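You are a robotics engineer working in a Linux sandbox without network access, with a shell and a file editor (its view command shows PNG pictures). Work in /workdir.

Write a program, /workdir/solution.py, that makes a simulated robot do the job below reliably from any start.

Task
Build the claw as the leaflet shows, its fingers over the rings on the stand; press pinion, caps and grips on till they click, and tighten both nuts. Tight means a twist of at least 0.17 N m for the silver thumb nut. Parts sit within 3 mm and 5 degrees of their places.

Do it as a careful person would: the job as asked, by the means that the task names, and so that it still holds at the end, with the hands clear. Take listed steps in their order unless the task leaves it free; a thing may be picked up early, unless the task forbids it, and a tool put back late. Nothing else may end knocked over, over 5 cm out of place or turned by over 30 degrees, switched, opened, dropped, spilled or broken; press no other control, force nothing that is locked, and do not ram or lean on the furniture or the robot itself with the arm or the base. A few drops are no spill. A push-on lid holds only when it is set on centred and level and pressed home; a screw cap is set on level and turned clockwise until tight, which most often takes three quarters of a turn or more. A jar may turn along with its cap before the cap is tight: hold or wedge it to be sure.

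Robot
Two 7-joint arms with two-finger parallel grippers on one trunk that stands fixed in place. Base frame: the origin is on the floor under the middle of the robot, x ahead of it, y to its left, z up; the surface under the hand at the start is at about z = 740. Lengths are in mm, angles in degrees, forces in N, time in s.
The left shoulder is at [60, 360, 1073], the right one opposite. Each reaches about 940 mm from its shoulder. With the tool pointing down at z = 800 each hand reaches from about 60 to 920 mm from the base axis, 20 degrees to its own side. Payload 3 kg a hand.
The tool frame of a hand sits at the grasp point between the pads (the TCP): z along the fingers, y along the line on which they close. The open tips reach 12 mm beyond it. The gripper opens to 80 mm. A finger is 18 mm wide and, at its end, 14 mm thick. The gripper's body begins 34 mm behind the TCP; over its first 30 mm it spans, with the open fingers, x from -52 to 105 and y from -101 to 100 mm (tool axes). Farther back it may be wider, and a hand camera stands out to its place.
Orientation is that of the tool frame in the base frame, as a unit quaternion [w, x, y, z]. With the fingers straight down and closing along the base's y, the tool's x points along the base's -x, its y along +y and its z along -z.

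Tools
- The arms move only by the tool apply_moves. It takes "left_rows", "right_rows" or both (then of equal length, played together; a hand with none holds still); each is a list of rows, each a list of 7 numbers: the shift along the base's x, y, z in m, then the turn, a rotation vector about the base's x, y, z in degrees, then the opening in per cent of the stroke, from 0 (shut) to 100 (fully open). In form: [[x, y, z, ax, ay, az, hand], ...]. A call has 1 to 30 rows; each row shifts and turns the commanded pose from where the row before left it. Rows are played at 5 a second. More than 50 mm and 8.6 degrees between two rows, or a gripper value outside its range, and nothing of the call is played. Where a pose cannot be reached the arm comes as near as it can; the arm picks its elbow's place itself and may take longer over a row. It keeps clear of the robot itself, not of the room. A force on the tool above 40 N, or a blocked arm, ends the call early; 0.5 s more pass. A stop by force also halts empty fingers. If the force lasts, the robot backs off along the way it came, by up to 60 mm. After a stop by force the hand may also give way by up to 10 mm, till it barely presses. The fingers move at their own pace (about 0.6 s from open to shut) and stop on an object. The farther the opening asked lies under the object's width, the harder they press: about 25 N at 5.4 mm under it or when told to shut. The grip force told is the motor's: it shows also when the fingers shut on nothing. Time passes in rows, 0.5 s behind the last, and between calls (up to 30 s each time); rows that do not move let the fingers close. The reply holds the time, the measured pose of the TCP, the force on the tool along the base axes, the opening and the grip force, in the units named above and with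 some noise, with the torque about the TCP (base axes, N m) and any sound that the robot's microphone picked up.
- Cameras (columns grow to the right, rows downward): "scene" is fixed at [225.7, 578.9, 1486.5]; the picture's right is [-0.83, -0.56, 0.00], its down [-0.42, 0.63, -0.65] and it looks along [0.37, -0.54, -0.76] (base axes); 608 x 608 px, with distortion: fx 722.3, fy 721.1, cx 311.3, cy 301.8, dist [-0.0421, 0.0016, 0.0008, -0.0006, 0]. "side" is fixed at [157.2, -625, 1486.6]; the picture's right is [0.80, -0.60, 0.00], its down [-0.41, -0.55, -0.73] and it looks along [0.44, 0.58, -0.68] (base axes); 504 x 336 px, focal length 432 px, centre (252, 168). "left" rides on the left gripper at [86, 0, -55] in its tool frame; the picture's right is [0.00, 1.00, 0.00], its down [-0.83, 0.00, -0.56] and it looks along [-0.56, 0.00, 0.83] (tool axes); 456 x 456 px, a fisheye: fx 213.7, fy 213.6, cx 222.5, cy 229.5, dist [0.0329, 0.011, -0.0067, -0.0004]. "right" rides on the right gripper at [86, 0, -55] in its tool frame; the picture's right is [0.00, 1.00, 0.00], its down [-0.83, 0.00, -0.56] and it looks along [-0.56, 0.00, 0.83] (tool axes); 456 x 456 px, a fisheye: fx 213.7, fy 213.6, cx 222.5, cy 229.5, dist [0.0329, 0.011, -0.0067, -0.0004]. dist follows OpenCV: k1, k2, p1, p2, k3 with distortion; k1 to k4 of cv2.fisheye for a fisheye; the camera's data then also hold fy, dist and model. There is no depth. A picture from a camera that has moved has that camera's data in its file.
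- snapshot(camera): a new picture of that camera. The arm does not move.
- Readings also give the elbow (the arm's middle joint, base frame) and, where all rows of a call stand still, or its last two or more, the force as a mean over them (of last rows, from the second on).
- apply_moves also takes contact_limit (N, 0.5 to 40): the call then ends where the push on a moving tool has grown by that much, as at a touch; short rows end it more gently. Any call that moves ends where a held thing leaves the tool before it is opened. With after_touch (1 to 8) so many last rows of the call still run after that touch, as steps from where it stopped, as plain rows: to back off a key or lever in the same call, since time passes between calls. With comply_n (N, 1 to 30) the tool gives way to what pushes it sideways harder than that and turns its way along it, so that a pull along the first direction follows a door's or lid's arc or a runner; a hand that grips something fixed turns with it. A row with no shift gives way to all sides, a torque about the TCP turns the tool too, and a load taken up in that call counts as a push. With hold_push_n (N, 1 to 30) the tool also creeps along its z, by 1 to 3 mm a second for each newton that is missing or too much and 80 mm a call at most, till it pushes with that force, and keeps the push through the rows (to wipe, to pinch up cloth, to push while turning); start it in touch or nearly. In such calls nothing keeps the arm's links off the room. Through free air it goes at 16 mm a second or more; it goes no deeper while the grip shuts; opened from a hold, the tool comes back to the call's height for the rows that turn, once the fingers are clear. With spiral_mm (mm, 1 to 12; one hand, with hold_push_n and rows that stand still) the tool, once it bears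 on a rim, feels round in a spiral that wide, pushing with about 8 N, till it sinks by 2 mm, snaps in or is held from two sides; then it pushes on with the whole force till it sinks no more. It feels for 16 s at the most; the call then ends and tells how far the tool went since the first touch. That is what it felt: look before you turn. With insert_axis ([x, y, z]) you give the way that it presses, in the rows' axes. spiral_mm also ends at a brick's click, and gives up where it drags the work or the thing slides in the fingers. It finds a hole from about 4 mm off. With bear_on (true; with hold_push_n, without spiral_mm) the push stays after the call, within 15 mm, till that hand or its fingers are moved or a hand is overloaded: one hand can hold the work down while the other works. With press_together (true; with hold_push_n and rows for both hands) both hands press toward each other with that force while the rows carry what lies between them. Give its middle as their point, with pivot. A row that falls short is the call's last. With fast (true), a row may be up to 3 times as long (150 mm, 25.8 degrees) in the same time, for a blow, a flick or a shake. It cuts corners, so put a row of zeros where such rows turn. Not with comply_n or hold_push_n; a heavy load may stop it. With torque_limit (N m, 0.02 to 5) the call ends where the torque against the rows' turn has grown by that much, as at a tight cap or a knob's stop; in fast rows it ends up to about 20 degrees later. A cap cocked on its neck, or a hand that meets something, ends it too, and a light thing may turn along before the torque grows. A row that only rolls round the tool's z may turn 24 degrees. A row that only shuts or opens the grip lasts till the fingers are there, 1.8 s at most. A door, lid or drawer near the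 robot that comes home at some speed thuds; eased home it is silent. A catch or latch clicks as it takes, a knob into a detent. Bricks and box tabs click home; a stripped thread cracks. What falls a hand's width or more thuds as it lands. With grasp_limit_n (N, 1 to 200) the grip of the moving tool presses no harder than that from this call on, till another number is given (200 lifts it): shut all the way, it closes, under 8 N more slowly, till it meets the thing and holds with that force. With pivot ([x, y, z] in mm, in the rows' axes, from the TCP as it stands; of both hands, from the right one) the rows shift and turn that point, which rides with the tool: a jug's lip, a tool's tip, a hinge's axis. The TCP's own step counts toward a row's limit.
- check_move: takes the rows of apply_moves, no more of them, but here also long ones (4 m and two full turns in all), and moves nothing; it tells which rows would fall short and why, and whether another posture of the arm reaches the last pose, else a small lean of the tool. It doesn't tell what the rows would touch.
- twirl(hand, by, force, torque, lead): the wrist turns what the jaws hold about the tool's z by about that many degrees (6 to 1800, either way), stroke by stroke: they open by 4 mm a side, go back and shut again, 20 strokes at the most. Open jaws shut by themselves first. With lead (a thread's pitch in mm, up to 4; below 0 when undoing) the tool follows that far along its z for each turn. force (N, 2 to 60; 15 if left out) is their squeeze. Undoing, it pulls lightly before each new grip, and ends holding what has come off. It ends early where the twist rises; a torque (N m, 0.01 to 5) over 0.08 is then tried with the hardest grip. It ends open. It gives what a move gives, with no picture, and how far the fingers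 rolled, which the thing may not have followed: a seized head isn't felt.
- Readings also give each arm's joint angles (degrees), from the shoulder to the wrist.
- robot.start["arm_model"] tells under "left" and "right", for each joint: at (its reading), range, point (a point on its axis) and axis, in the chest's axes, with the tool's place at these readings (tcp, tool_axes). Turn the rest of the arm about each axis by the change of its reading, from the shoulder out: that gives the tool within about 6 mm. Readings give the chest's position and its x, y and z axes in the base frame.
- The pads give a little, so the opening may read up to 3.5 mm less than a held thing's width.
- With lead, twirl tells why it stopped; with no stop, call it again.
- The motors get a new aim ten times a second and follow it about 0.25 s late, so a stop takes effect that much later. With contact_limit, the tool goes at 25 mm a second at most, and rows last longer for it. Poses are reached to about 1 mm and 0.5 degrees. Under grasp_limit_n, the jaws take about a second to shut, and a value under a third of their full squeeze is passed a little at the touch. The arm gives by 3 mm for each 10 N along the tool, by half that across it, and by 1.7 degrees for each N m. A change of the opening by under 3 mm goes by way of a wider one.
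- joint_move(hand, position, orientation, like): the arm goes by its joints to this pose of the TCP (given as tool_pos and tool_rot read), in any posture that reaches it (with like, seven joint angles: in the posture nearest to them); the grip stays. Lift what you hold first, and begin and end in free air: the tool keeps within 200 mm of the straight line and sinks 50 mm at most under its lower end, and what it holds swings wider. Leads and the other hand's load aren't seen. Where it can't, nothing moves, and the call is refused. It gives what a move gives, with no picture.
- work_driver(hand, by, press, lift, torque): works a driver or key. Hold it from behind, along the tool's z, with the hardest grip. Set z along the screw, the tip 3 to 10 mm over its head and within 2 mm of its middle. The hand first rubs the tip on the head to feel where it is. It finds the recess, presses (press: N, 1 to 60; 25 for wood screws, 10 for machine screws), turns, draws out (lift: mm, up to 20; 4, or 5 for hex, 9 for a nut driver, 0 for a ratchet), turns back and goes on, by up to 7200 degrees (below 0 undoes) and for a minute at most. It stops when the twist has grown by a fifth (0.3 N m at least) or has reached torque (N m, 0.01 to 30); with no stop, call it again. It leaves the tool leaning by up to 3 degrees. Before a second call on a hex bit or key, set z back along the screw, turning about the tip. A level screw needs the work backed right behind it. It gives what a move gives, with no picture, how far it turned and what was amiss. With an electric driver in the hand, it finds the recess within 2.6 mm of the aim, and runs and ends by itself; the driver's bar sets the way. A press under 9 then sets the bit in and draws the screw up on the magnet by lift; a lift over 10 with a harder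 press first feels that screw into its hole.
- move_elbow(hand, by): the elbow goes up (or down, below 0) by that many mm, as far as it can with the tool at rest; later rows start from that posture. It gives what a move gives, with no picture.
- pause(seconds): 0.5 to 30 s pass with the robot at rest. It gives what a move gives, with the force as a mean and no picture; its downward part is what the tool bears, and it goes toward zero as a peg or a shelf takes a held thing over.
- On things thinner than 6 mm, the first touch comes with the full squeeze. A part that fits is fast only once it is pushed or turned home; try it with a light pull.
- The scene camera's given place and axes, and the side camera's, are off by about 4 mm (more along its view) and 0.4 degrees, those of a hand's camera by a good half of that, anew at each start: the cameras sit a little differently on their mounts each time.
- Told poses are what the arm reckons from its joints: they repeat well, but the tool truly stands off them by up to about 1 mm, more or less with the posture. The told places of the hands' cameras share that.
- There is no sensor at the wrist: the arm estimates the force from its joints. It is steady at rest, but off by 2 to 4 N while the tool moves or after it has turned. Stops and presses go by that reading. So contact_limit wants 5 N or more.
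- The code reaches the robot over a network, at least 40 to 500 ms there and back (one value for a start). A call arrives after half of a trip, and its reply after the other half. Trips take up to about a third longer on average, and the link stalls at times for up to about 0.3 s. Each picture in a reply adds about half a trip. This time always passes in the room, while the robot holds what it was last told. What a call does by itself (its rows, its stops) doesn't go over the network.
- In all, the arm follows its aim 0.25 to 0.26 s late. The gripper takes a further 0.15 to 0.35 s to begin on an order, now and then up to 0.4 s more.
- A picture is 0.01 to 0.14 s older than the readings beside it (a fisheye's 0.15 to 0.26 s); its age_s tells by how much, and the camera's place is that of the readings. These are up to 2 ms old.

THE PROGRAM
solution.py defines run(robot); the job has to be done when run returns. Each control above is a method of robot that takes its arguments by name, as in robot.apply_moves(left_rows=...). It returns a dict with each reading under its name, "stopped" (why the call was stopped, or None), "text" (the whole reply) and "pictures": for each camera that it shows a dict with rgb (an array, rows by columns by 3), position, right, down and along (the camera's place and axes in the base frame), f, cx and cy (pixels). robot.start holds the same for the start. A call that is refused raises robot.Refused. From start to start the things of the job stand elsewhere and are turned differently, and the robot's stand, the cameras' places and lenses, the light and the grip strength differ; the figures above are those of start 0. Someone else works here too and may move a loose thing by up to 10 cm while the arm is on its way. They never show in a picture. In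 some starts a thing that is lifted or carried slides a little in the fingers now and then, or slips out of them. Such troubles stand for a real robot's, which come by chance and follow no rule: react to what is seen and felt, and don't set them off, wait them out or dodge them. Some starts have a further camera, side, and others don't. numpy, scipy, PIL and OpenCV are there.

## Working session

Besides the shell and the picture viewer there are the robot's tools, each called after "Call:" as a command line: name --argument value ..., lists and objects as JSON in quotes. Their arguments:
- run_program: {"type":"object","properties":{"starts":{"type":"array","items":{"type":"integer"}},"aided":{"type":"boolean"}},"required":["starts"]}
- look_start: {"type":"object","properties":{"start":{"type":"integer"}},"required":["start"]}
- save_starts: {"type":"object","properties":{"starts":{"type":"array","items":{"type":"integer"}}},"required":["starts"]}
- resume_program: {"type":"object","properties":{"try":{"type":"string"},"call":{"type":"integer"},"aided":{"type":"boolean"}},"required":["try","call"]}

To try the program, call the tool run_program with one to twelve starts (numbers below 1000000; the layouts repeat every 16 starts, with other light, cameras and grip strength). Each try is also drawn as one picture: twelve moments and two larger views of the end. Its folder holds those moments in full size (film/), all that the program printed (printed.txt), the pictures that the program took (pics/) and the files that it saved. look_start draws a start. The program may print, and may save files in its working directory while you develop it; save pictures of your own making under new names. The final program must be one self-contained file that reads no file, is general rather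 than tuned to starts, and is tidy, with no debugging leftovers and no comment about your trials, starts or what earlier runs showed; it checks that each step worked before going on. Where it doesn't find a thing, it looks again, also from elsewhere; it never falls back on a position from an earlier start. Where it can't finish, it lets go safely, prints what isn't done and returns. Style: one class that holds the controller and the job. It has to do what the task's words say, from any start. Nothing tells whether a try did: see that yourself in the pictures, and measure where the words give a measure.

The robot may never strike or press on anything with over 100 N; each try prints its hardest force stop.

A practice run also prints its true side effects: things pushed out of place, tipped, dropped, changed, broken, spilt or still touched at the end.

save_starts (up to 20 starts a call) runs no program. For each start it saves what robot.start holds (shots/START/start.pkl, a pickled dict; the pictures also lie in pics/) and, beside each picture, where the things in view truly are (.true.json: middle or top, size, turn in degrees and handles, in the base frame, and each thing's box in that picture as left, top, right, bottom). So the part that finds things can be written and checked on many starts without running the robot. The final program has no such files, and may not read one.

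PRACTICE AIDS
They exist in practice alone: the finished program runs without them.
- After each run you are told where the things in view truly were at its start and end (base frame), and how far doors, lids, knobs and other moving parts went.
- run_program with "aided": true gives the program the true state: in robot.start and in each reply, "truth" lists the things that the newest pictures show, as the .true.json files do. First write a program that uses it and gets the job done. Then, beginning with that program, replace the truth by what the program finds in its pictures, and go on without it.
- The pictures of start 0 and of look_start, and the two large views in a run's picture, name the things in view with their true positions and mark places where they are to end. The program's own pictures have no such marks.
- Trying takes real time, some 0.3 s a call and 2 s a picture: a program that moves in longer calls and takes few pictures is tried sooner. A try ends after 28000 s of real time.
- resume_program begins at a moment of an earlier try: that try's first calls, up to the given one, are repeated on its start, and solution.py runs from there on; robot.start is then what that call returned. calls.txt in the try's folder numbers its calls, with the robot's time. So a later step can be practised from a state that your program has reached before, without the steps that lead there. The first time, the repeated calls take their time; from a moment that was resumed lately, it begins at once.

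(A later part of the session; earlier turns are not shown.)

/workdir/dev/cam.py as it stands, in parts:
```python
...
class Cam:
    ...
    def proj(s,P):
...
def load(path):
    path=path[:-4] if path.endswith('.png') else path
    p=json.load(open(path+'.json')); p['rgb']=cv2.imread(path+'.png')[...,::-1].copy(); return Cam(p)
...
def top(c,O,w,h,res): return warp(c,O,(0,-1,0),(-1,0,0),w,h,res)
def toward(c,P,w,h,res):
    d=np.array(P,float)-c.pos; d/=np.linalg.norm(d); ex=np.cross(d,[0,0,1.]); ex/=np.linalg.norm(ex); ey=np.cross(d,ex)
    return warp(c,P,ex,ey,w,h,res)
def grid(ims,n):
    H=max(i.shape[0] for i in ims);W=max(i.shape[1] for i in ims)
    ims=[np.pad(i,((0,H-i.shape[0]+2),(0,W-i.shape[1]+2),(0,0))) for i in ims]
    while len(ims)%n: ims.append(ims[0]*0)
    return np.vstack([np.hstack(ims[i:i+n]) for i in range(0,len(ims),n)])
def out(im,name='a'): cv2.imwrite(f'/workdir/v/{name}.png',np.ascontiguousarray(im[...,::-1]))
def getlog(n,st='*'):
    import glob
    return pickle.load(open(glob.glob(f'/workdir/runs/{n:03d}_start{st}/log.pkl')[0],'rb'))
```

View /workdir/v/a.png

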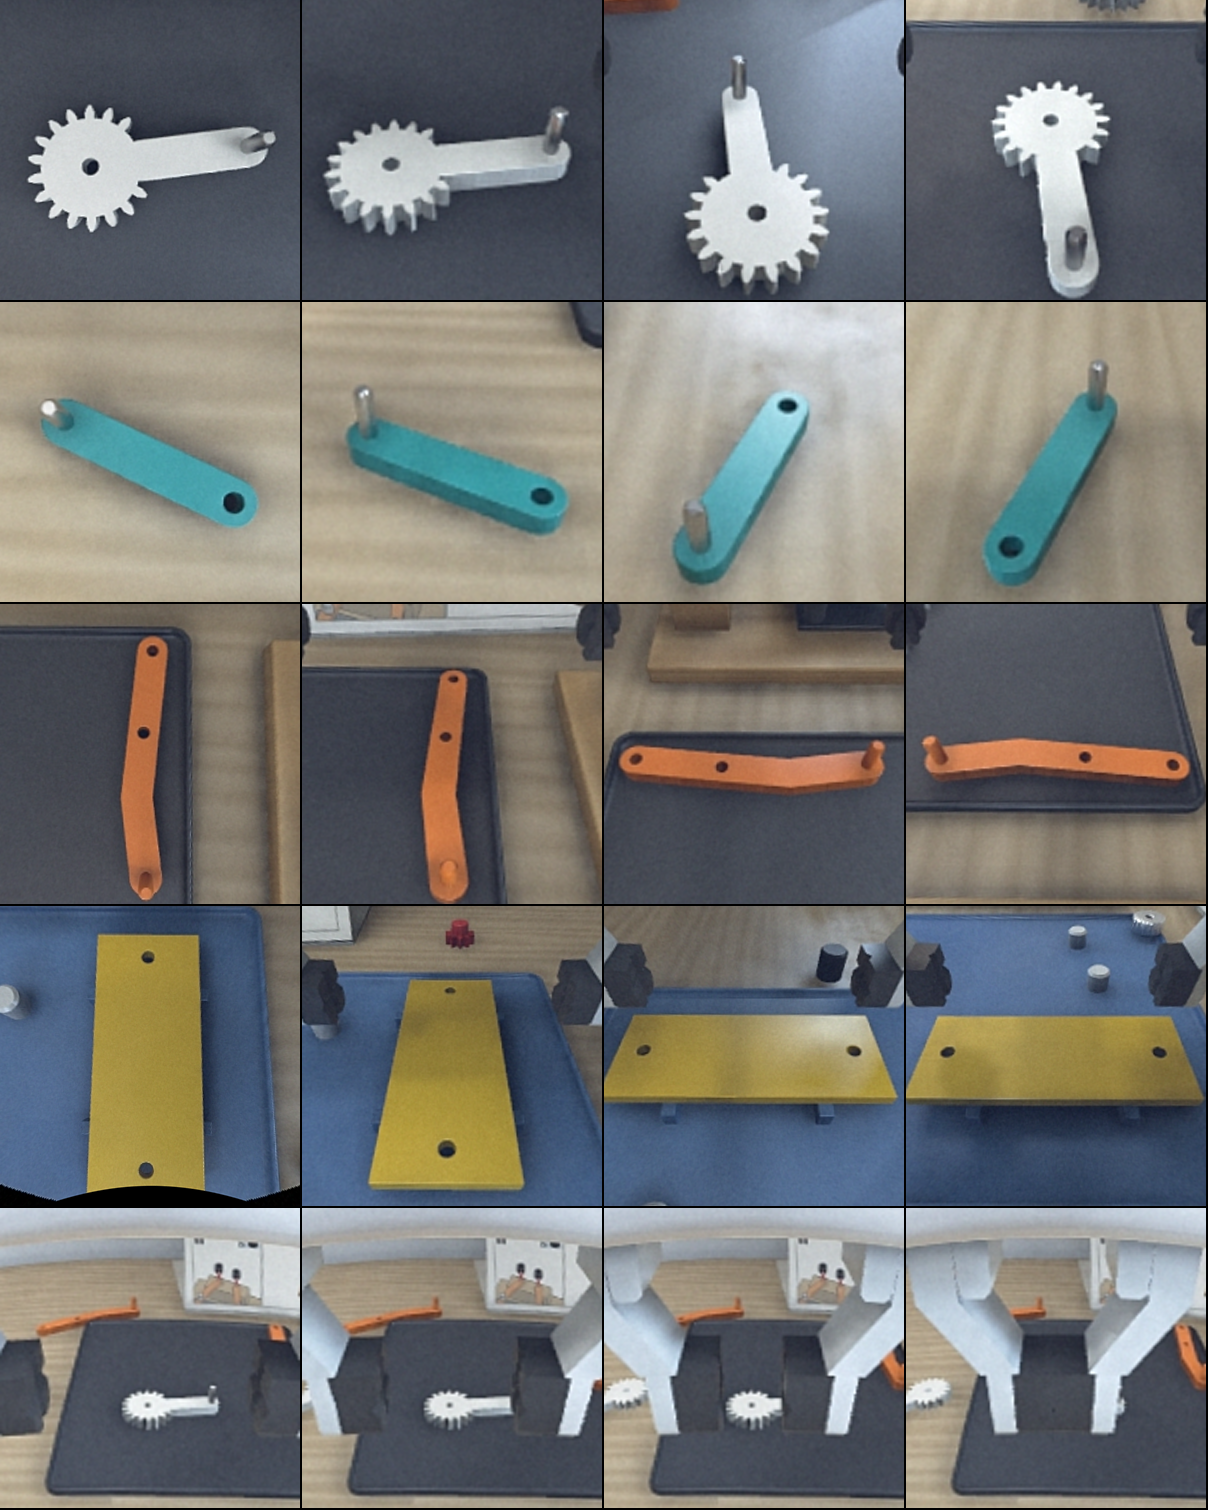

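```bash
cd /workdir; cat >> dev/cam.py <<'EOF'
def ruled(im,w,h,res,step=10,cx=0,cy=0):
    im=im.copy(); H,W=im.shape[:2]; ov=im.copy()
    for y in range(-300,301,step):
        u=int(round((-(y-cy)+w/2)/res-0.5))
        if 0<=u<W: cv2.line(ov,(u,0),(u,H),(255,255,0),1); cv2.putText(im,str(y),(u+1,10),0,0.35,(255,0,0)); cv2.putText(ov,str(y),(u+1,10),0,0.35,(255,0,0))
        v=int(round((-(y-cx)+h/2)/res-0.5))
        if 0<=v<H: cv2.line(ov,(0,v),(W,v),(255,255,0),1); cv2.putText(im,str(y),(0,v-1),0,0.35,(255,0,0)); cv2.putText(ov,str(y),(0,v-1),0,0.35,(255,0,0))
    return (im*0.78+ov*0.22).astype(np.uint8)
EOF
python3 -c "
import sys,glob; sys.path.insert(0,'dev')
from cam import *
L=[l for l in getlog(4,5) if l['tag']=='stand']
C=[Cam(l['pic']) for l in L]
for z in range(776,792,2):
    T=[cv2.cvtColor(top(c,(700,40,z),110,100,0.5),cv2.COLOR_RGB2GRAY).astype(float) for c in C[:9]]
    T=[t-cv2.GaussianBlur(t,(0,0),8) for t in T]
    print(z,np.mean(T,0).std())
a=ruled(top(C[1],(673,40,784),160,250,0.22),160,250,0.22)
b=ruled(top(C[14],(673,40,784),160,250,0.22),160,250,0.22)
out(grid([a,b],2))
"

```

```text
776 5.031557143111125
778 5.439931070137666
780 6.287766901290885
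782 7.668225677815947
784 7.6038296850675975
786 6.46875799915775
788 6.324311325186546
790 6.190590903262581
```

View /workdir/v/a.png

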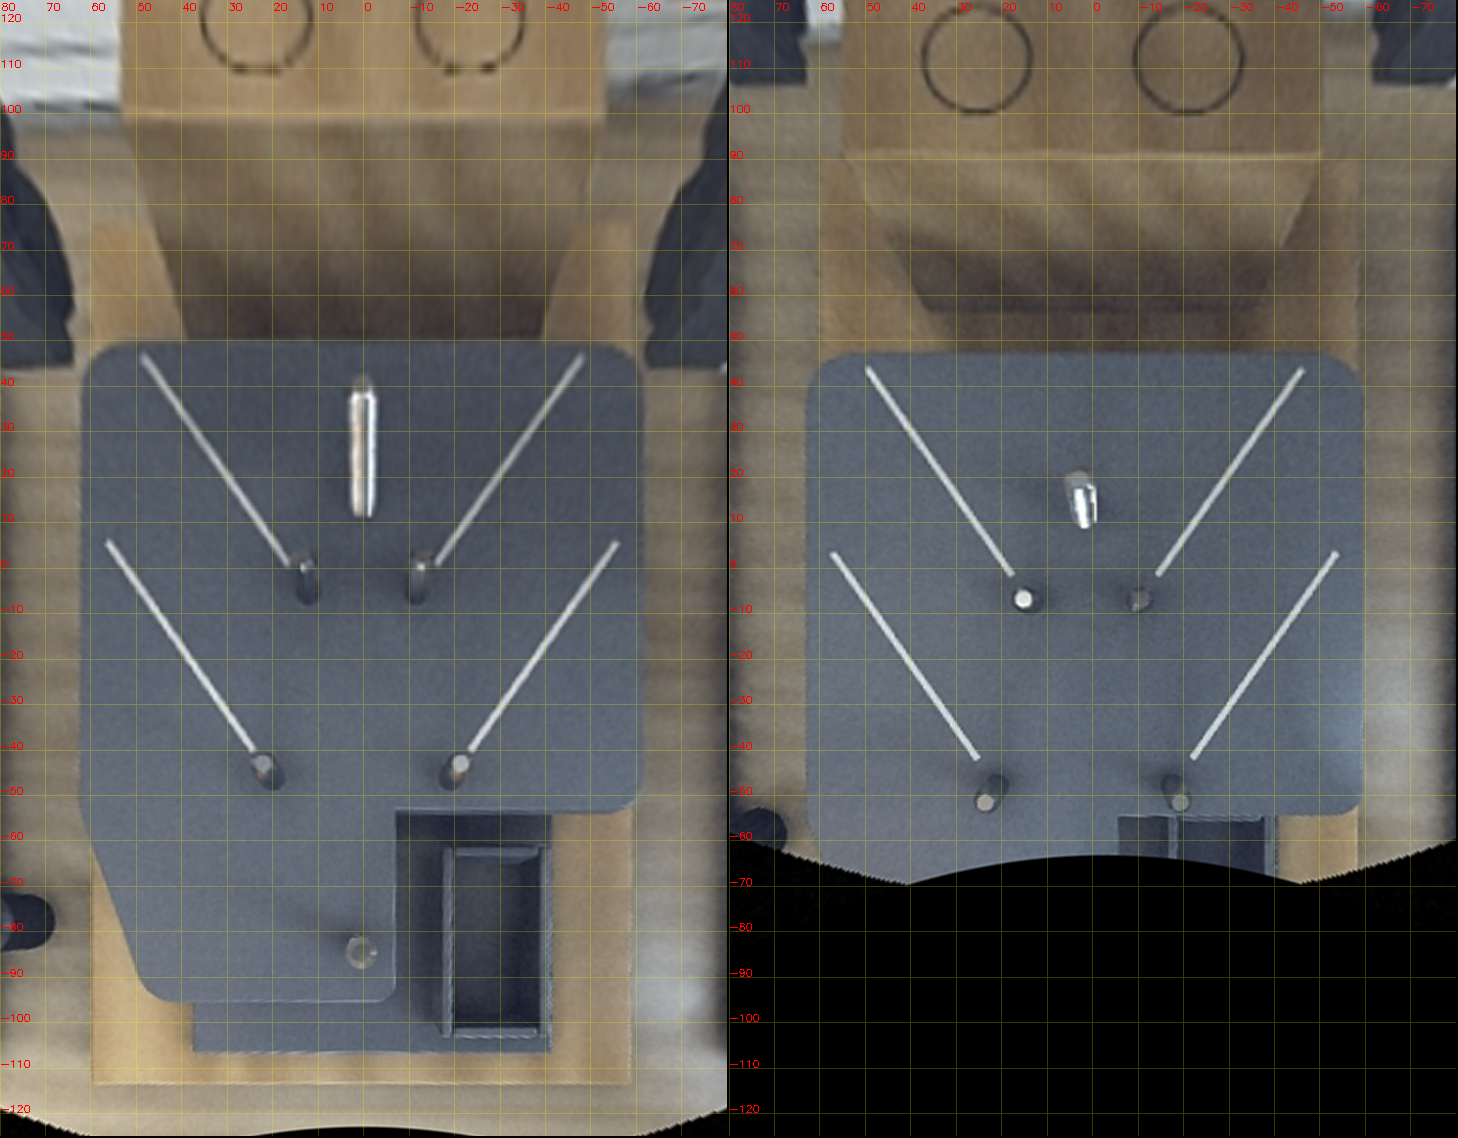

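```bash
cd /workdir; cat > dev/ba.py <<'EOF'
import sys,copy; sys.path.insert(0,'/workdir/dev')
from cam import *
from scipy.spatial.transform import Rotation as Ro
from scipy.optimize import least_squares
from scipy.ndimage import gaussian_filter1d, map_coordinates
def rv(w): return Ro.from_rotvec(w,degrees=True).as_matrix()
def moved(c,x):
    d=copy.copy(c); d.pos=c.pos+c.R@x[:3]; d.R=c.R@rv(x[3:6]); return d
G0=np.array([18,40,11,35,35,146,21,8,10.5,6,60.])  # gear y, link x, link y, ang1, ang2, ring x,y,z,r, r0, r1
def curves(G):
    P=[];T=[];K=[]
    r=np.linspace(12,57,16)
    for sg in (1,-1):
        for p,a in (((0,sg*G[0],0),G[3]),((G[1],sg*G[2],0),G[4])):
            d=np.array([np.cos(np.radians(a)),sg*np.sin(np.radians(a)),0]); P.append(p+r[:,None]*d); T.append(np.tile(d,(len(r),1))); K+= [1]*len(r)
        a=np.linspace(0,2*np.pi,20,endpoint=False)
        P.append(np.c_[G[5]+G[8]*np.cos(a),sg*G[6]+G[8]*np.sin(a),G[7]+0*a]); T.append(np.c_[-np.sin(a),np.cos(a),0*a]); K+=[-1]*len(a)
    return np.vstack(P),np.vstack(T),np.array(K)
def world(S,P): return P@rv([0,0,S[3]]).T+S[:3]
def measure(c,S,G,rng):
    P,T,K=curves(G); uv=c.proj(world(S,P)); t=c.proj(world(S,P+T*0.1))-uv; t/=np.linalg.norm(t,axis=1,keepdims=True); n=np.c_[-t[:,1],t[:,0]]
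    g=cv2.cvtColor(c.rgb,cv2.COLOR_RGB2GRAY).astype(np.float32)
    s=np.arange(-rng-4,rng+4.01,0.25); prof=0
    for o in (-1,0,1):
        q=(uv[:,None]+n[:,None]*s[None,:,None]+t[:,None]*o).astype(np.float32)
        prof=prof+cv2.remap(g,q[...,0],q[...,1],cv2.INTER_CUBIC)/3
    f=-(gaussian_filter1d(prof,4.5,axis=1,order=2,mode='nearest',truncate=6)*K[:,None]*20)[:,16:-16]; s=s[16:-16]
    i=f.argmax(1); ok=(i>0)&(i<len(s)-1); i=np.clip(i,1,len(s)-2); k=np.arange(len(i))
    a,b,d=f[k,i-1],f[k,i],f[k,i+1]; off=s[i]+0.25*0.5*(a-d)/(a-2*b+d-1e-9)
    ok&=(b>np.where(K>0,10,4))&(np.hypot(uv[:,0]-c.cx,uv[:,1]-c.cy)<235)&(uv.min(1)>8)&(uv[:,0]<448)&(uv[:,1]<365)
    ok&=~((uv[:,1]>280)&(abs(uv[:,0]-c.cx)>72))
    return uv+n*off[:,None],n,ok
def resid(c,S,G,m):
    P,T,K=curves(G); return (((c.proj(world(S,P))-m[0])*m[1]).sum(1))[m[2]]
def pnp(c,S,G):
    g=cv2.cvtColor(c.rgb,cv2.COLOR_RGB2GRAY).astype(np.float32); g=cv2.GaussianBlur(g,(0,0),1.5)-cv2.GaussianBlur(g,(0,0),4)
    P,T,K=curves(G); W=world(S,P[K>0]); best=max(((map_coordinates(g,c.proj(W+[a,b,0]).T[::-1],order=1).sum(),a,b) for a in np.arange(-6,6,.5) for b in np.arange(-6,6,.5)))
    x=np.r_[c.R.T@[-best[1],-best[2],0],0,0,0]
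    for rng in (5,3,2,1.5):
        m=measure(moved(c,x),S,G,rng)
        x=least_squares(lambda x:np.r_[resid(moved(c,x),S,G,m)/0.15,x/[5,5,5,1,1,1]],x,loss='cauchy',f_scale=1.5).x
    return x,m
if __name__=='__main__':
    D=[]
    for k,(st,S) in enumerate(((5,[628,40,783,0.]),(12,[677,-4.4,783,-2.]))):
        for l in getlog(4,st):
            if l['tag']=='stand':
                c=Cam(l['pic']); x,m=pnp(c,np.array(S),G0); D.append(dict(k=k,l=l,c=c,x=x,m=m,S=np.array(S)))
    G=G0.copy()
    for it in range(3):
        def f(v):
            G=G0.copy(); G[[1,3,4,5,6,7,8]]=v[:7]
            return np.concatenate([np.r_[resid(moved(d['c'],v[7+6*i:13+6*i]),d['S'],G,d['m'])/0.15,v[7+6*i:13+6*i]/[9,9,9,2,2,2]] for i,d in enumerate(D)])
        v=np.r_[G[[1,3,4,5,6,7,8]],np.concatenate([d['x'] for d in D])]
        import scipy.sparse as sp
        n=[d['m'][2].sum()+6 for d in D]; J=sp.hstack([np.ones((sum(n),7)),sp.block_diag([np.ones((k,6)) for k in n])])
        from scipy.optimize._numdiff import approx_derivative
        for _ in range(8):
            r=f(v); A=approx_derivative(f,v,sparsity=J,abs_step=1e-4,method='2-point').toarray(); w=1/(1+(r/1.5)**2)
            v=v-np.linalg.solve(A.T@(A*w[:,None]),A.T@(w*r))
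        G[[1,3,4,5,6,7,8]]=v[:7]; print(G,np.median(abs(r))*0.15)
        for i,d in enumerate(D): d['x'],d['m']=pnp(d['c'],d['S'],G)
    for d in D: print(d['k'],d['l']['cam'],d['x'],d['m'][2].sum(),np.median(abs(resid(moved(d['c'],d['x']),d['S'],G,d['m']))).round(3))
    pickle.dump((G,D),open('/workdir/dev/ba.pkl','wb'))
EOF
time python3 dev/ba.py
```

```text
[ 18.    40.14  11.    35.01  35.01 146.49  20.73   8.38  10.32   6.    60.  ] 0.04052440790487582
[ 18.    39.86  11.    35.    35.01 145.53  20.62   8.34  10.27   6.    60.  ] 0.03987166526248133
[ 18.    39.99  11.    35.    35.01 146.01  20.68   8.36  10.3    6.    60.  ] 0.03957255393842838
0 left [-0.28  2.46  4.28 -0.03  0.04 -0.05] 103 0.043
0 left [-0.44  0.5   5.85  0.08  0.05 -0.11] 103 0.039
0 left [-0.46  1.82  7.24  0.1   0.03 -0.07] 104 0.046
0 left [-0.79  1.28  8.76  0.07  0.07 -0.04] 46 0.046
0 left [ 0.95  0.98  5.44  0.25 -0.08  0.05] 79 0.032
0 left [ 2.11 -0.71  4.75 -0.05 -0.18 -0.03] 104 0.051
0 left [ 1.54 -1.57  4.02 -0.07 -0.16 -0.16] 92 0.046
0 left [-1.81  0.13  5.74  0.    0.03 -0.11] 74 0.04
0 left [-2.59 -0.94  4.84 -0.14  0.   -0.06] 104 0.036
0 left [-0.48 -1.92  4.55 -0.05  0.04 -0.05] 87 0.036
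0 left [-0.93 -3.96  2.97 -0.25  0.42  0.16] 85 0.057
0 left [-0.03  0.54  4.02 -0.01 -0.06 -0.08] 64 0.02
0 right [-1.56  1.48  2.21  0.12 -0.   -0.02] 104 0.049
0 right [-1.47 -0.33  3.79  0.24  0.01 -0.05] 104 0.05
0 right [-1.54  1.12  5.14  0.21 -0.04 -0.04] 104 0.045
0 right [-1.58  0.16  6.84  0.25  0.16 -0.02] 48 0.057
0 right [-3.   -0.65  3.68  0.14  0.   -0.03] 79 0.05
0 right [-4.76 -1.68  3.16  0.15  0.03  0.04] 104 0.037
0 right [-4.4  -3.43  1.59  0.03  0.09  0.04] 94 0.05
0 right [-0.05  0.08  3.64  0.5  -0.01  0.11] 73 0.049
0 right [ 1.01 -2.33  2.78  0.03 -0.1   0.11] 104 0.045
0 right [-1.34 -2.02  1.82  0.29 -0.1  -0.08] 86 0.036
0 right [ 1.71 -2.   16.54 -1.56  2.   -0.34] 45 0.082
0 right [-1.28 -0.21  1.99  0.17 -0.06  0.03] 64 0.021
1 left [-1.73  1.42 -0.63 -0.1   0.49 -0.14] 104 0.035
1 left [-1.59 -0.46  0.9  -0.16  0.42 -0.17] 102 0.047
1 left [-1.02  0.69  1.9  -0.09  0.28 -0.25] 104 0.042
1 left [-0.52  0.33  2.4  -0.08  0.39 -0.19] 104 0.041
1 left [-0.27  0.43  2.35 -0.14  0.32 -0.14] 104 0.043
1 left [-0.66  0.13  1.03  0.09  0.26 -0.03] 83 0.064
1 left [ 0.5  -2.24  0.22 -0.2   0.21 -0.04] 104 0.033
1 left [-3.29 -1.98 -0.24 -0.2   0.27 -0.27] 104 0.035
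1 left [-2.91 -3.24 -0.84 -0.24  0.24 -0.17] 104 0.05
1 left [-2.71 -3.62 -0.52 -0.24  0.5  -0.13] 66 0.046
1 left [-1.22 -5.83 -2.12 -0.62  0.39 -0.29] 69 0.095
1 left [-1.63 -0.55 -1.25  0.08  0.03 -0.28] 49 0.031
1 right [ 2.21  0.33 -5.93 -0.2   0.59 -0.6 ] 99 0.045
1 right [ 1.67 -1.65 -3.96 -0.11  0.61 -0.58] 101 0.044
1 right [ 1.24  0.61 -3.21 -0.06  0.7  -0.47] 104 0.043
1 right [ 1.74 -0.37 -1.13 -0.08  0.77 -0.41] 69 0.059
1 right [ 0.   -1.73 -4.49 -0.1   0.55 -0.66] 77 0.046
1 right [-1.42 -3.03 -5.16 -0.16  0.42 -0.67] 104 0.034
1 right [-0.97 -4.93 -6.62 -0.18  0.45 -0.73] 104 0.035
1 right [ 3.48 -1.91 -4.45 -0.04  0.5  -0.44] 74 0.038
1 right [ 4.43 -4.13 -5.43 -0.06  0.44 -0.47] 104 0.045
1 right [ 0.89 -4.07 -5.21 -0.22  0.52 -0.74] 64 0.027
1 right [ 3.62 -8.5   9.02 -2.85 -1.87  0.73] 44 0.066
1 right [ 1.1  -1.58 -6.08 -0.09  0.31 -0.66] 64 0.014
real	0m26.270s
user	0m28.719s
sys	0m0.578s
```

```bash
cd /workdir; cat > dev/ba2.py <<'EOF'
from ba import *
G,D=pickle.load(open('/workdir/dev/ba.pkl','rb'))
M0=np.array([[0,1,0],[-np.cos(np.radians(34.25)),0,-np.sin(np.radians(34.25))],[-np.sin(np.radians(34.25)),0,np.cos(np.radians(34.25))]]).T
for src in ('cam','tool'):
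  for k in (0,1):
    for h in ('left','right'):
        E=[d for d in D if d['k']==k and d['l']['cam']==h and d['m'][2].sum()>70]
        def f(v):
            r=[]
            for d in E:
                c=moved(d['c'],d['x']); Rs=rv([0,0,d['S'][3]]); p=Rs.T@(c.pos-d['S'][:3])*v[10]; R=Rs.T@c.R
                t=copy.copy(d['c'])
                if src=='tool':
                    rd=d['l']['read']; Rt=Ro.from_quat(rd[h+'_tool_rot'],scalar_first=True).as_matrix(); t.pos=rd[h+'_tool_pos']+Rt@[86,0,-55]; t.R=Rt@M0
                t=moved(t,v[4:10]); Rn=rv([0,0,v[3]])
                r.append(np.r_[Rn@p+v[:3]-t.pos,3*Ro.from_matrix(Rn@R@t.R.T).as_rotvec(degrees=True)])
            return np.concatenate(r)
        o=least_squares(f,np.r_[E[0]['S'],np.zeros(6),1],loss='soft_l1',f_scale=0.3)
        print(src,k,h,o.x[:10],round(o.x[10],4),'rms',o.fun.reshape(-1,6).std(0))
        if src=='cam' and k==0 and h=='left': print(o.fun.reshape(-1,6))
EOF
cd dev; python3 ba2.py
```

```text
cam 0 left [627.19  40.35 789.51  -0.25  -0.04   2.2    3.38  -0.01  -0.13   0.14] 0.9654 rms [0.14 0.17 0.25 0.29 0.37 0.29]
[[ 0.13  0.12  0.06  0.09 -0.06  0.04]
 [ 0.11  0.06  0.14  0.04  0.26  0.19]
 [-0.15 -0.21 -0.25  0.03  0.33  0.05]
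 [ 0.17 -0.05  0.39  0.52  0.57 -0.41]
 [-0.12  0.28  0.2  -0.12  0.41 -0.4 ]
 [-0.24 -0.13  0.14  0.29  0.53 -0.03]
 [ 0.15 -0.17 -0.16 -0.04  0.01  0.15]
 [-0.07 -0.11 -0.    0.38 -0.01 -0.01]
 [-0.07  0.31 -0.14  0.09 -0.12  0.02]
 [ 0.06 -0.   -0.51  0.87 -0.72  0.66]]
cam 0 right [626.65  39.59 792.94   0.06  -1.82   2.99  -1.76   0.18   0.01  -0.05] 0.9665 rms [0.23 0.19 0.33 0.34 0.24 0.18]
cam 1 left [676.47  -3.3  791.22  -2.77   0.06   2.43  -2.63  -0.14  -0.15   0.44] 0.9659 rms [0.08 0.31 0.27 0.28 0.18 0.27]
cam 1 right [675.73  -4.6  778.31  -2.29   1.65  -6.5    3.32  -0.11   0.38  -0.34] 0.9616 rms [0.17 0.29 0.27 0.19 0.17 0.25]
tool 0 left [626.86  40.   789.21  -0.27  -0.02   2.37   3.93  -0.03  -0.18   0.13] 0.9657 rms [0.15 0.15 0.21 0.37 0.35 0.26]
tool 0 right [626.72  41.04 803.8    0.12  -1.69   9.13 -10.16   0.2    0.02  -0.08] 0.9681 rms [0.12 0.16 0.26 0.34 0.29 0.18]
tool 1 left [676.17  -3.59 789.14  -2.28  -0.52   1.39  -0.47  -0.11   0.13   0.04] 0.9654 rms [0.14 0.35 0.35 0.28 0.26 0.19]
tool 1 right [676.82  -4.56 776.69  -2.16   1.53  -7.51   5.54  -0.09   0.43  -0.45] 0.9611 rms [0.25 0.35 0.22 0.16 0.22 0.16]
```

```bash
cd /workdir; cat > dev/ba3.py <<'EOF'
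from ba import *
G,D=pickle.load(open('/workdir/dev/ba.pkl','rb'))
sc=0.965; ox=(18-18*sc)/np.tan(np.radians(35))
C=[]
for d in D:
    if d['m'][2].sum()<60: continue
    c=moved(d['c'],d['x']); Rs=rv([0,0,d['S'][3]]); c.pos=Rs.T@(c.pos-d['S'][:3])*sc-[ox,0,0]; c.R=Rs.T@c.R; c.k=d['k']; C.append(c)
pickle.dump(C,open('/workdir/dev/standcams.pkl','wb'))
print('ring',G[5]*sc-ox,G[6:9]*sc)
def edge(c,P,T,rng,pol=0):
    uv=c.proj(P); t=c.proj(P+T*0.1)-uv; t/=np.linalg.norm(t,axis=1,keepdims=True); n=np.c_[-t[:,1],t[:,0]]
    s=np.arange(-rng-2,rng+2.01,0.25); q=(uv[:,None]+n[:,None]*s[None,:,None]).astype(np.float32)
    prof=cv2.remap(c.rgb.astype(np.float32),q[...,0],q[...,1],cv2.INTER_CUBIC)
    f=np.linalg.norm(gaussian_filter1d(prof,2,axis=1,order=1),axis=2)[:,8:-8]*4; s=s[8:-8]
    i=f.argmax(1); ok=(i>0)&(i<len(s)-1); i=np.clip(i,1,len(s)-2); k=np.arange(len(i))
    a,b,d=f[k,i-1],f[k,i],f[k,i+1]; off=s[i]+0.125*(a-d)/(a-2*b+d-1e-9)
    ok&=(b>8)&(np.hypot(uv[:,0]-c.cx,uv[:,1]-c.cy)<235)&(uv.min(1)>8)&(uv[:,0]<448)&(uv[:,1]<365)&~((uv[:,1]>280)&(abs(uv[:,0]-c.cx)>72))
    return uv+n*off[:,None],n,ok,b
def fit(name,fn,v,cams=C,rngs=(5,3,2,1.5,1.5),pw=0):
    v=np.array(v,float)
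    for rng in rngs:
        M=[edge(c,*fn(v,c),rng) for c in cams]
        o=least_squares(lambda v:np.concatenate([(((c.proj(fn(v,c)[0])-m[0])*m[1]).sum(1)*(m[3]/50)**pw)[m[2]] for c,m in zip(cams,M)]),v,loss='cauchy',f_scale=0.1*rng); v=o.x
    print(name,v,len(o.fun),np.median(abs(o.fun)).round(2)); return v
a=np.linspace(0,2*np.pi,24,endpoint=False)
def circ(v,c): return np.c_[v[0]+v[3]*np.cos(a),v[1]+v[3]*np.sin(a),v[2]+0*a],np.c_[-np.sin(a),np.cos(a),0*a]
def liney(y0,y1): return lambda v,c:(np.c_[v[0]+0*a,np.linspace(y0,y1,24),v[1]+0*a],np.tile([0,1.,0],(24,1)))
def linex(y0,y1): return lambda v,c:(np.c_[np.linspace(y0,y1,24),v[0]+0*a,v[1]+0*a],np.tile([1.,0,0],(24,1)))
def cyl(z0,z1):
    def fn(v,c):
        d=c.pos[:2]-v[:2]; d/=np.linalg.norm(d); n=np.array([-d[1],d[0]])*v[2]
        return np.array([[*(v[:2]+s*n),z] for s in (1,-1) for z in np.linspace(z0,z1,8)]),np.tile([0,0,1.],(16,1))
    return fn
if __name__=='__main__':
    for p in ((0,18),(0,-18),(38,11),(38,-11)):
        fit('pintop',circ,[*p,7.5,1.8],[c for c in C if np.hypot(*(c.pos[:2]-p))<70],(2,2,1.5,1.5,1.5),1)
        fit('pin',cyl(1,5),[*p,2.5],[c for c in C if np.hypot(*(c.pos[:2]-p))>50],(2,2,1.5))
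    for p in ((58,0),(-36,0)):
        fit('stud',cyl(3,18),[*p,2.5],[c for c in C if np.hypot(*(c.pos[:2]-p))>50],(3,2,1.5))
        fit('studtop',circ,[*p,22,1.8],[c for c in C if np.hypot(*(c.pos[:2]-p))<90],(2,2,1.5,1.5,1.5),1)
    fit('deck front',liney(-45,45),[91,0]); fit('deck left',linex(5,80),[60,0]); fit('deck right',linex(5,80),[-60,0]); fit('deck back',liney(0,38),[-48,0])
    fit('notch x',liney(-48,-10),[-8,0]); fit('notch y',linex(-42,-10),[-7,0])
    fit('base left',linex(-60,120),[76,-33]);fit('base right',linex(-60,120),[-76,-33]); fit('base back',liney(-70,70),[-75,-33]); fit('base back foot',liney(-70,70),[-75,-47],[c for c in C if c.pos[0]<-90])
    fit('block back',liney(-40,40),[128,8]); fit('block front',liney(-40,40),[154,8]); fit('block l',linex(130,150),[47,8]); fit('block r',linex(130,150),[-47,8])
    cs=[c for c in C if c.k==0]
    print([c.pos.round() for c in cs])
    out(grid([toward(c,(-30,-32,-15),80,80,0.22) for c in cs if 20<c.proj([-30,-32,-15])[1]<330][:15],5))
EOF
cd dev; python3 ba3.py
```

```text
ring 140.0004603101686 [19.96  8.07  9.94]
pintop [ 0.3  18.16  9.4   1.54] 604 0.17
pin [ 0.25 18.19  2.51] 254 0.22
pintop [  0.3  -18.23   9.45   1.54] 605 0.21
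pin [  0.13 -18.16   2.52] 251 0.19
pintop [38.23 10.98  9.46  1.56] 631 0.17
pin [38.19 11.06  2.46] 322 0.23
pintop [ 38.26 -11.04   9.3    1.55] 651 0.17
pin [ 38.18 -11.     2.49] 277 0.27
stud [55.39 -0.17  2.05] 405 0.32
studtop [56.23  0.01 21.6   1.45] 668 0.16
stud [-33.81   0.31   1.97] 220 0.42
studtop [-36.77  -0.77  21.75   1.74] 273 0.35
deck front [89.72  0.03] 976 0.25
deck left [57.99 -0.42] 925 0.19
deck right [-57.86  -0.42] 942 0.19
deck back [-45.79  -0.58] 740 0.21
notch x [-6.33 -0.46] 829 0.23
notch y [-7.06 -0.43] 838 0.22
base left [ 75.23 -34.59] 502 0.31
base right [-75.59 -34.56] 647 0.2
base back [-75.6  -34.85] 691 0.22
base back foot [-72.56 -51.39] 113 0.18
block back [130.17   9.08] 298 0.48
block front [153.02   7.99] 628 0.17
block l [45.74  7.44] 739 0.26
block r [-45.66   7.41] 692 0.25
[array([ -7.,   1., 164.]), array([-27.,  -0.,  94.]), array([33.,  0., 94.]), array([ -2.,  28., 104.]), array([45., 42., 99.]), array([ 73.,  28., 104.]), array([ -3., -28.,  99.]), array([ 45., -42.,  99.]), array([-98.,   0.,  94.]), array([-122.,   -1.,   54.]), array([-58.,   0., 154.]), array([ -9.,  -4., 165.]), array([-29.,  -4.,  95.]), array([31., -4., 95.]), array([ -3., -31., 105.]), array([ 47., -45.,  99.]), array([ 75., -30., 105.]), array([ -7.,  27., 101.]), array([ 42.,  43., 100.]), array([-100.,   -3.,   96.]), array([-60.,  -3., 156.])]
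```

View /workdir/v/a.png

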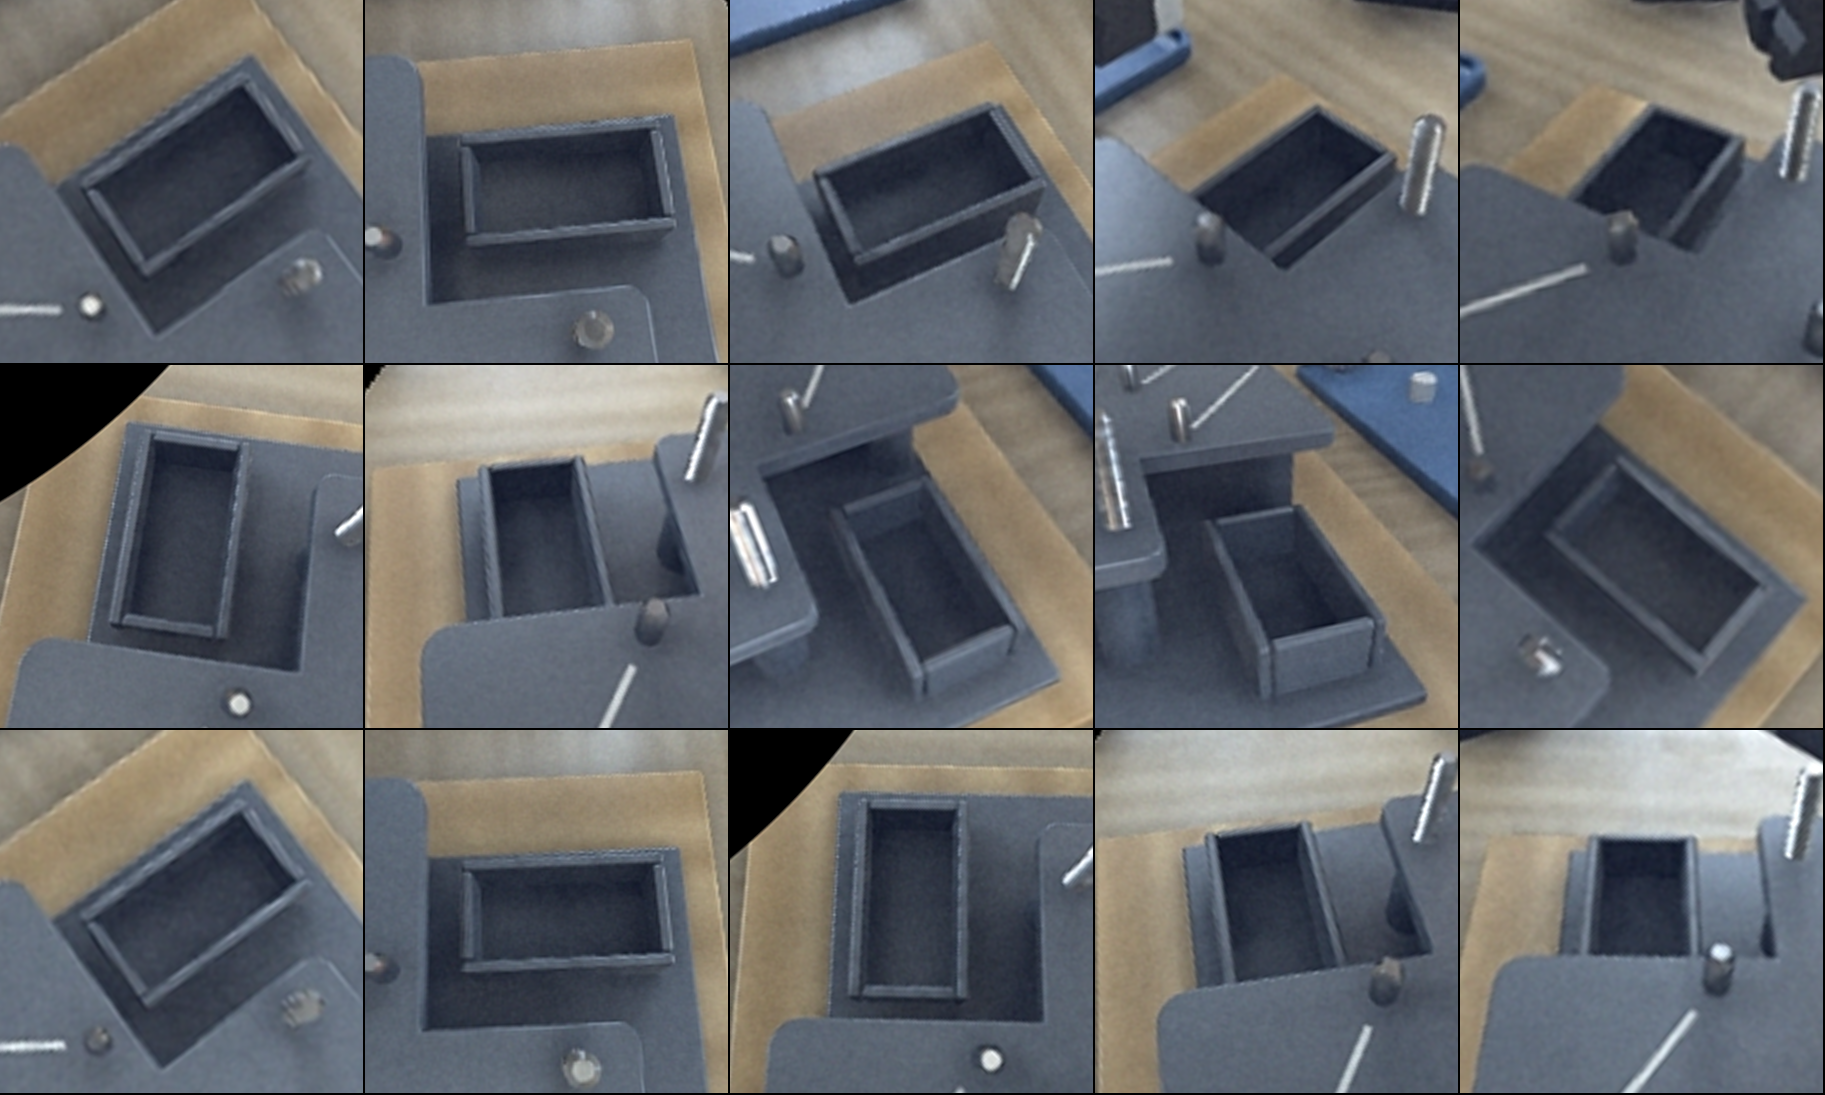

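```bash
cd /workdir; cat > dev/ba4.py <<'EOF'
from ba3 import *
for c in C: c.pos=c.pos-[0.25,0,0]
cs=[c for c in C if c.k==0 and 20<c.proj([-50,-32,-15])[1]<330 and c.pos[0]<20]
ims=[]
for z in (-14,-13,-12,-11,-10):
    T=np.array([top(c,(-34,-32,z),40,60,0.1).astype(float) for c in cs]); m=T.mean(0); print(z,(m-cv2.GaussianBlur(m,(0,0),10)).std())
    ims.append(ruled(np.clip(m*1.7,0,255).astype(np.uint8),40,60,0.1,5,-34,-32))
out(grid(ims,5))
for p in ((56,0),(-36,0)):
    fit('stud',cyl(3,18),[*p,3],[c for c in C if np.hypot(*(c.pos[:2]-p))>50],(1,1,1))
    fit('studtop',circ,[*p,22,1.5],[c for c in C if np.hypot(*(c.pos[:2]-p))<90],(1,1,1),1)
EOF
cd dev; python3 ba4.py
```

```text
ring 140.0004603101686 [19.96  8.07  9.94]
-14 3.9198814443218373
-13 3.5468093427965495
-12 3.286746426201353
-11 3.0251794899402706
-10 2.8187066289205367
stud [55.44 -0.15  2.19] 305 0.27
studtop [55.98  0.   21.59  1.45] 624 0.14
stud [-35.28   0.37   2.74] 124 0.23
studtop [-36.27   0.18  22.07   1.51] 172 0.15
```

View /workdir/v/a.png

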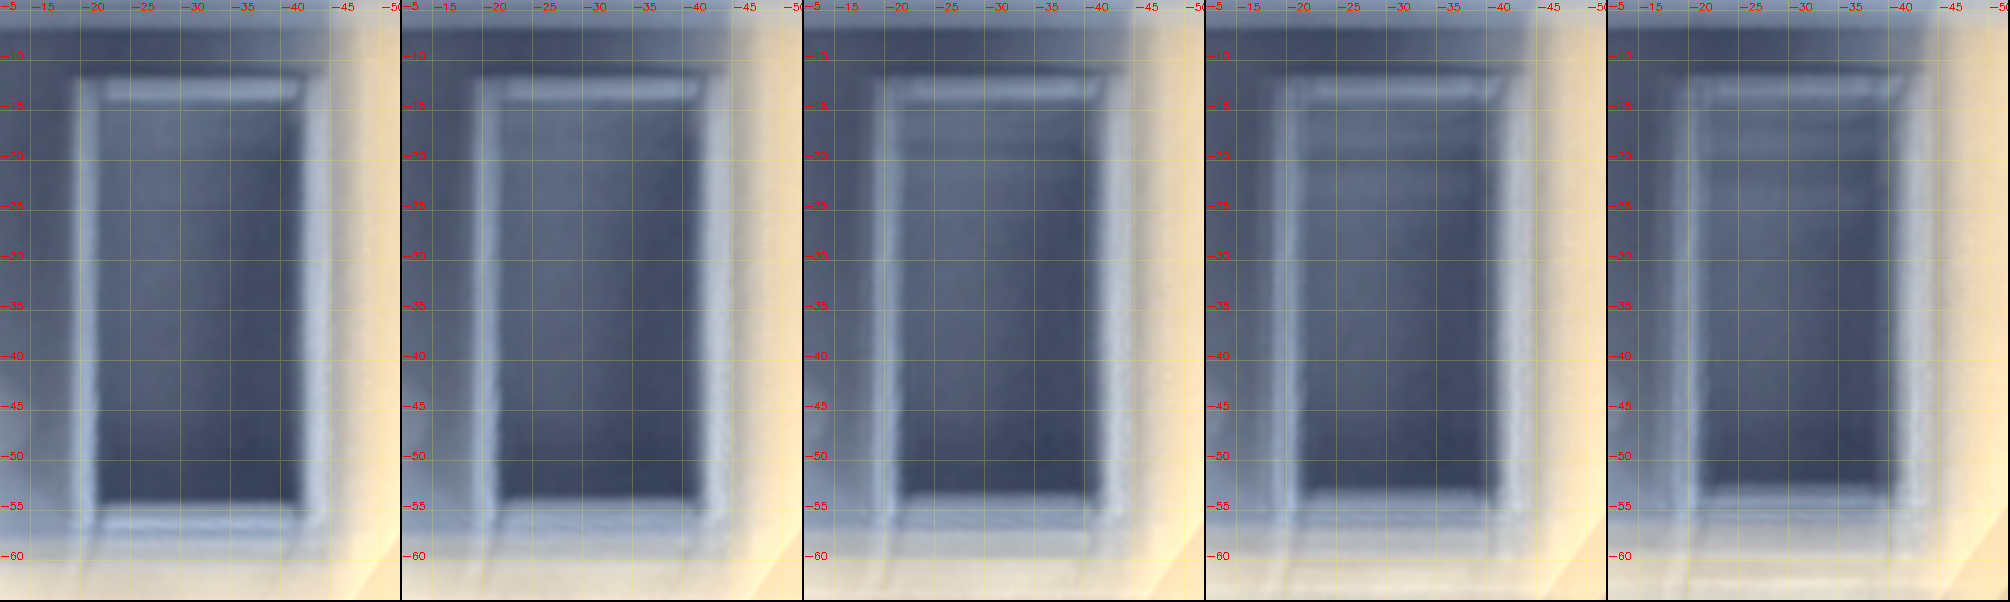

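```bash
cd /workdir/dev; sed -i 's/(-14,-13,-12,-11,-10)/(-17,-16,-15)/; s/grid(ims,5)/grid(ims,3)/; /^for p in/,$d' ba4.py; python3 ba4.py
```

```text
ring 140.0004603101686 [19.96  8.07  9.94]
-17 5.101294996880064
-16 4.815983454756546
-15 4.315911614852188
```

View /workdir/v/a.png

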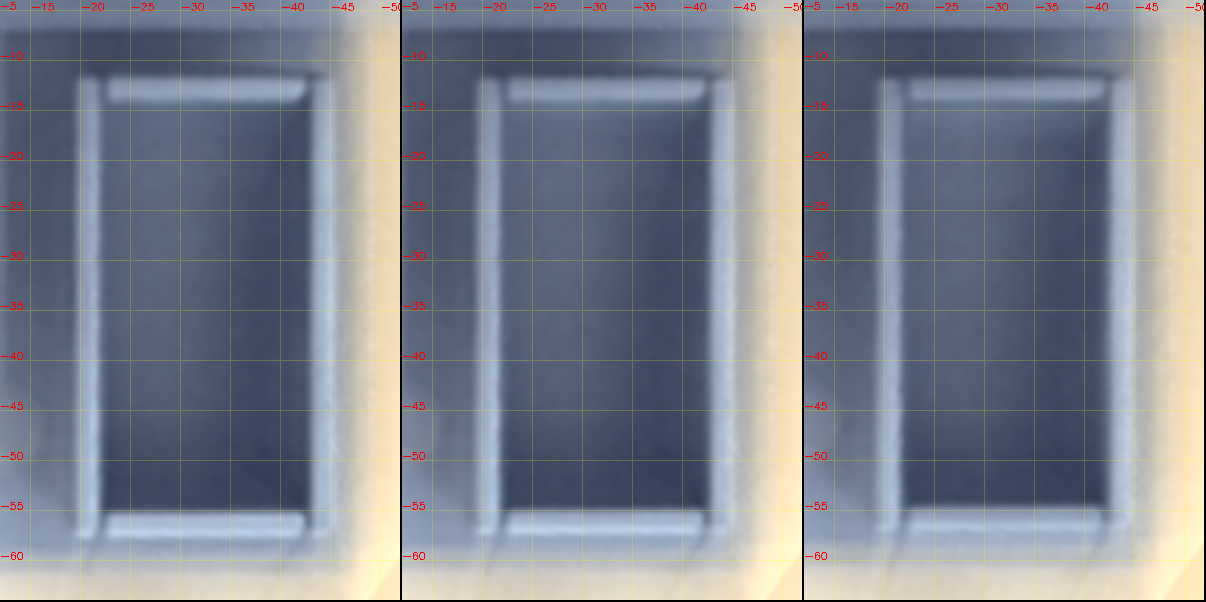

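```bash
cd /workdir/dev
cat > ba5.py <<'EOF'
from ba3 import *
M0=np.array([[0,1,0],[-np.cos(np.radians(34.25)),0,-np.sin(np.radians(34.25))],[-np.sin(np.radians(34.25)),0,np.cos(np.radians(34.25))]]).T
def toolcam(l):
    t=Cam(l['pic']); rd=l['read'];h=l['cam']; Rt=Ro.from_quat(rd[h+'_tool_rot'],scalar_first=True).as_matrix(); t.pos=rd[h+'_tool_pos']+Rt@[86,0,-55]; t.R=Rt@M0; return t
MT={}
for src in ('tool','cam'):
  for k in (0,1):
    for h in ('left','right'):
        E=[d for d in D if d['k']==k and d['l']['cam']==h and d['m'][2].sum()>70]
        def f(v):
            r=[]
            for d in E:
                c=moved(d['c'],d['x']); Rs=rv([0,0,d['S'][3]]); p=Rs.T@(c.pos-d['S'][:3])*sc-[ox+.25,0,0]; R=Rs.T@c.R
                t=moved(toolcam(d['l']) if src=='tool' else d['c'],v[3:9]); Rn=rv([0,0,v[2]])
                r.append(np.r_[Rn@p+[v[0],v[1],787]-t.pos,3*Ro.from_matrix(Rn@R@t.R.T).as_rotvec(degrees=True)])
            return np.concatenate(r)
        o=least_squares(f,np.r_[E[0]['S'][[0,1,3]],np.zeros(6)],loss='soft_l1',f_scale=0.3)
        MT[(5,12)[k],h]=o.x[3:]
        if __name__=='__main__': print(src,k,h,o.x,'rms',o.fun.reshape(-1,6).std(0))
def partcams(n,st):
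    cs=[]
    for l in getlog(4,st):
        if l['tag']==n:
            t=min([t for t in l['read']['truth'] if t['name']==n],key=lambda t:t['centre'][0])
            c=moved(Cam(l['pic']),MT[st,l['cam']]); R=rv([0,0,t['yaw']+90]); c.pos=R.T@(c.pos-[*t['centre'][:2],t['foot_top_z'][0]]); c.R=R.T@c.R; cs.append(c)
    return cs
def comp(cs,O,w,h,res=0.1,step=5):
    return ruled(np.mean([top(c,O,w,h,res) for c in cs],0).astype(np.uint8),w,h,res,step,O[0],O[1])
if __name__=='__main__':
    ims=[]
    cs=partcams('blue servo',5)
    for z in (30,21): ims.append(comp(cs,(0,0,z),35,80))
    cs=partcams('geared arm',5); ims.append(comp(cs,(0,0,8),45,80))
    cs=partcams('straight link',5); ims.append(comp(cs,(0,0,8),20,80))
    cs=partcams('red pinion',12); ims.append(np.vstack([comp(cs,(0,0,8),35,40),comp(cs[:1],(0,0,8),35,40)]))
    out(np.hstack(ims))
EOF
python3 ba5.py
```

```text
ring 140.0004603101686 [19.96  8.07  9.94]
tool 0 left [628.07  39.99  -0.26  -0.02   1.1    5.82  -0.03  -0.18   0.13] rms [0.29 0.15 0.25 0.37 0.35 0.26]
tool 0 right [627.99  41.06   0.14  -1.7   -0.4    4.1    0.2    0.03  -0.09] rms [0.16 0.17 0.26 0.34 0.29 0.18]
tool 1 left [677.32  -3.66  -2.26  -0.57   0.09   1.29  -0.11   0.14   0.02] rms [0.17 0.35 0.35 0.28 0.26 0.19]
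tool 1 right [677.61  -4.54  -2.19   1.63  -2.02  -3.76  -0.09   0.42  -0.42] rms [0.35 0.38 0.24 0.16 0.22 0.16]
cam 0 left [628.4   40.34  -0.24  -0.04   0.77   5.48  -0.01  -0.13   0.14] rms [0.32 0.17 0.29 0.29 0.37 0.29]
cam 0 right [627.86  39.6    0.06  -1.82  -0.38   3.34   0.18   0.02  -0.06] rms [0.25 0.18 0.33 0.34 0.24 0.18]
cam 1 left [677.62  -3.41  -2.73  -0.02  -0.14   0.84  -0.14  -0.13   0.41] rms [0.2  0.31 0.27 0.28 0.18 0.27]
cam 1 right [676.61  -4.6   -2.29   1.71  -1.87  -4.52  -0.11   0.38  -0.35] rms [0.25 0.31 0.27 0.19 0.17 0.25]
```

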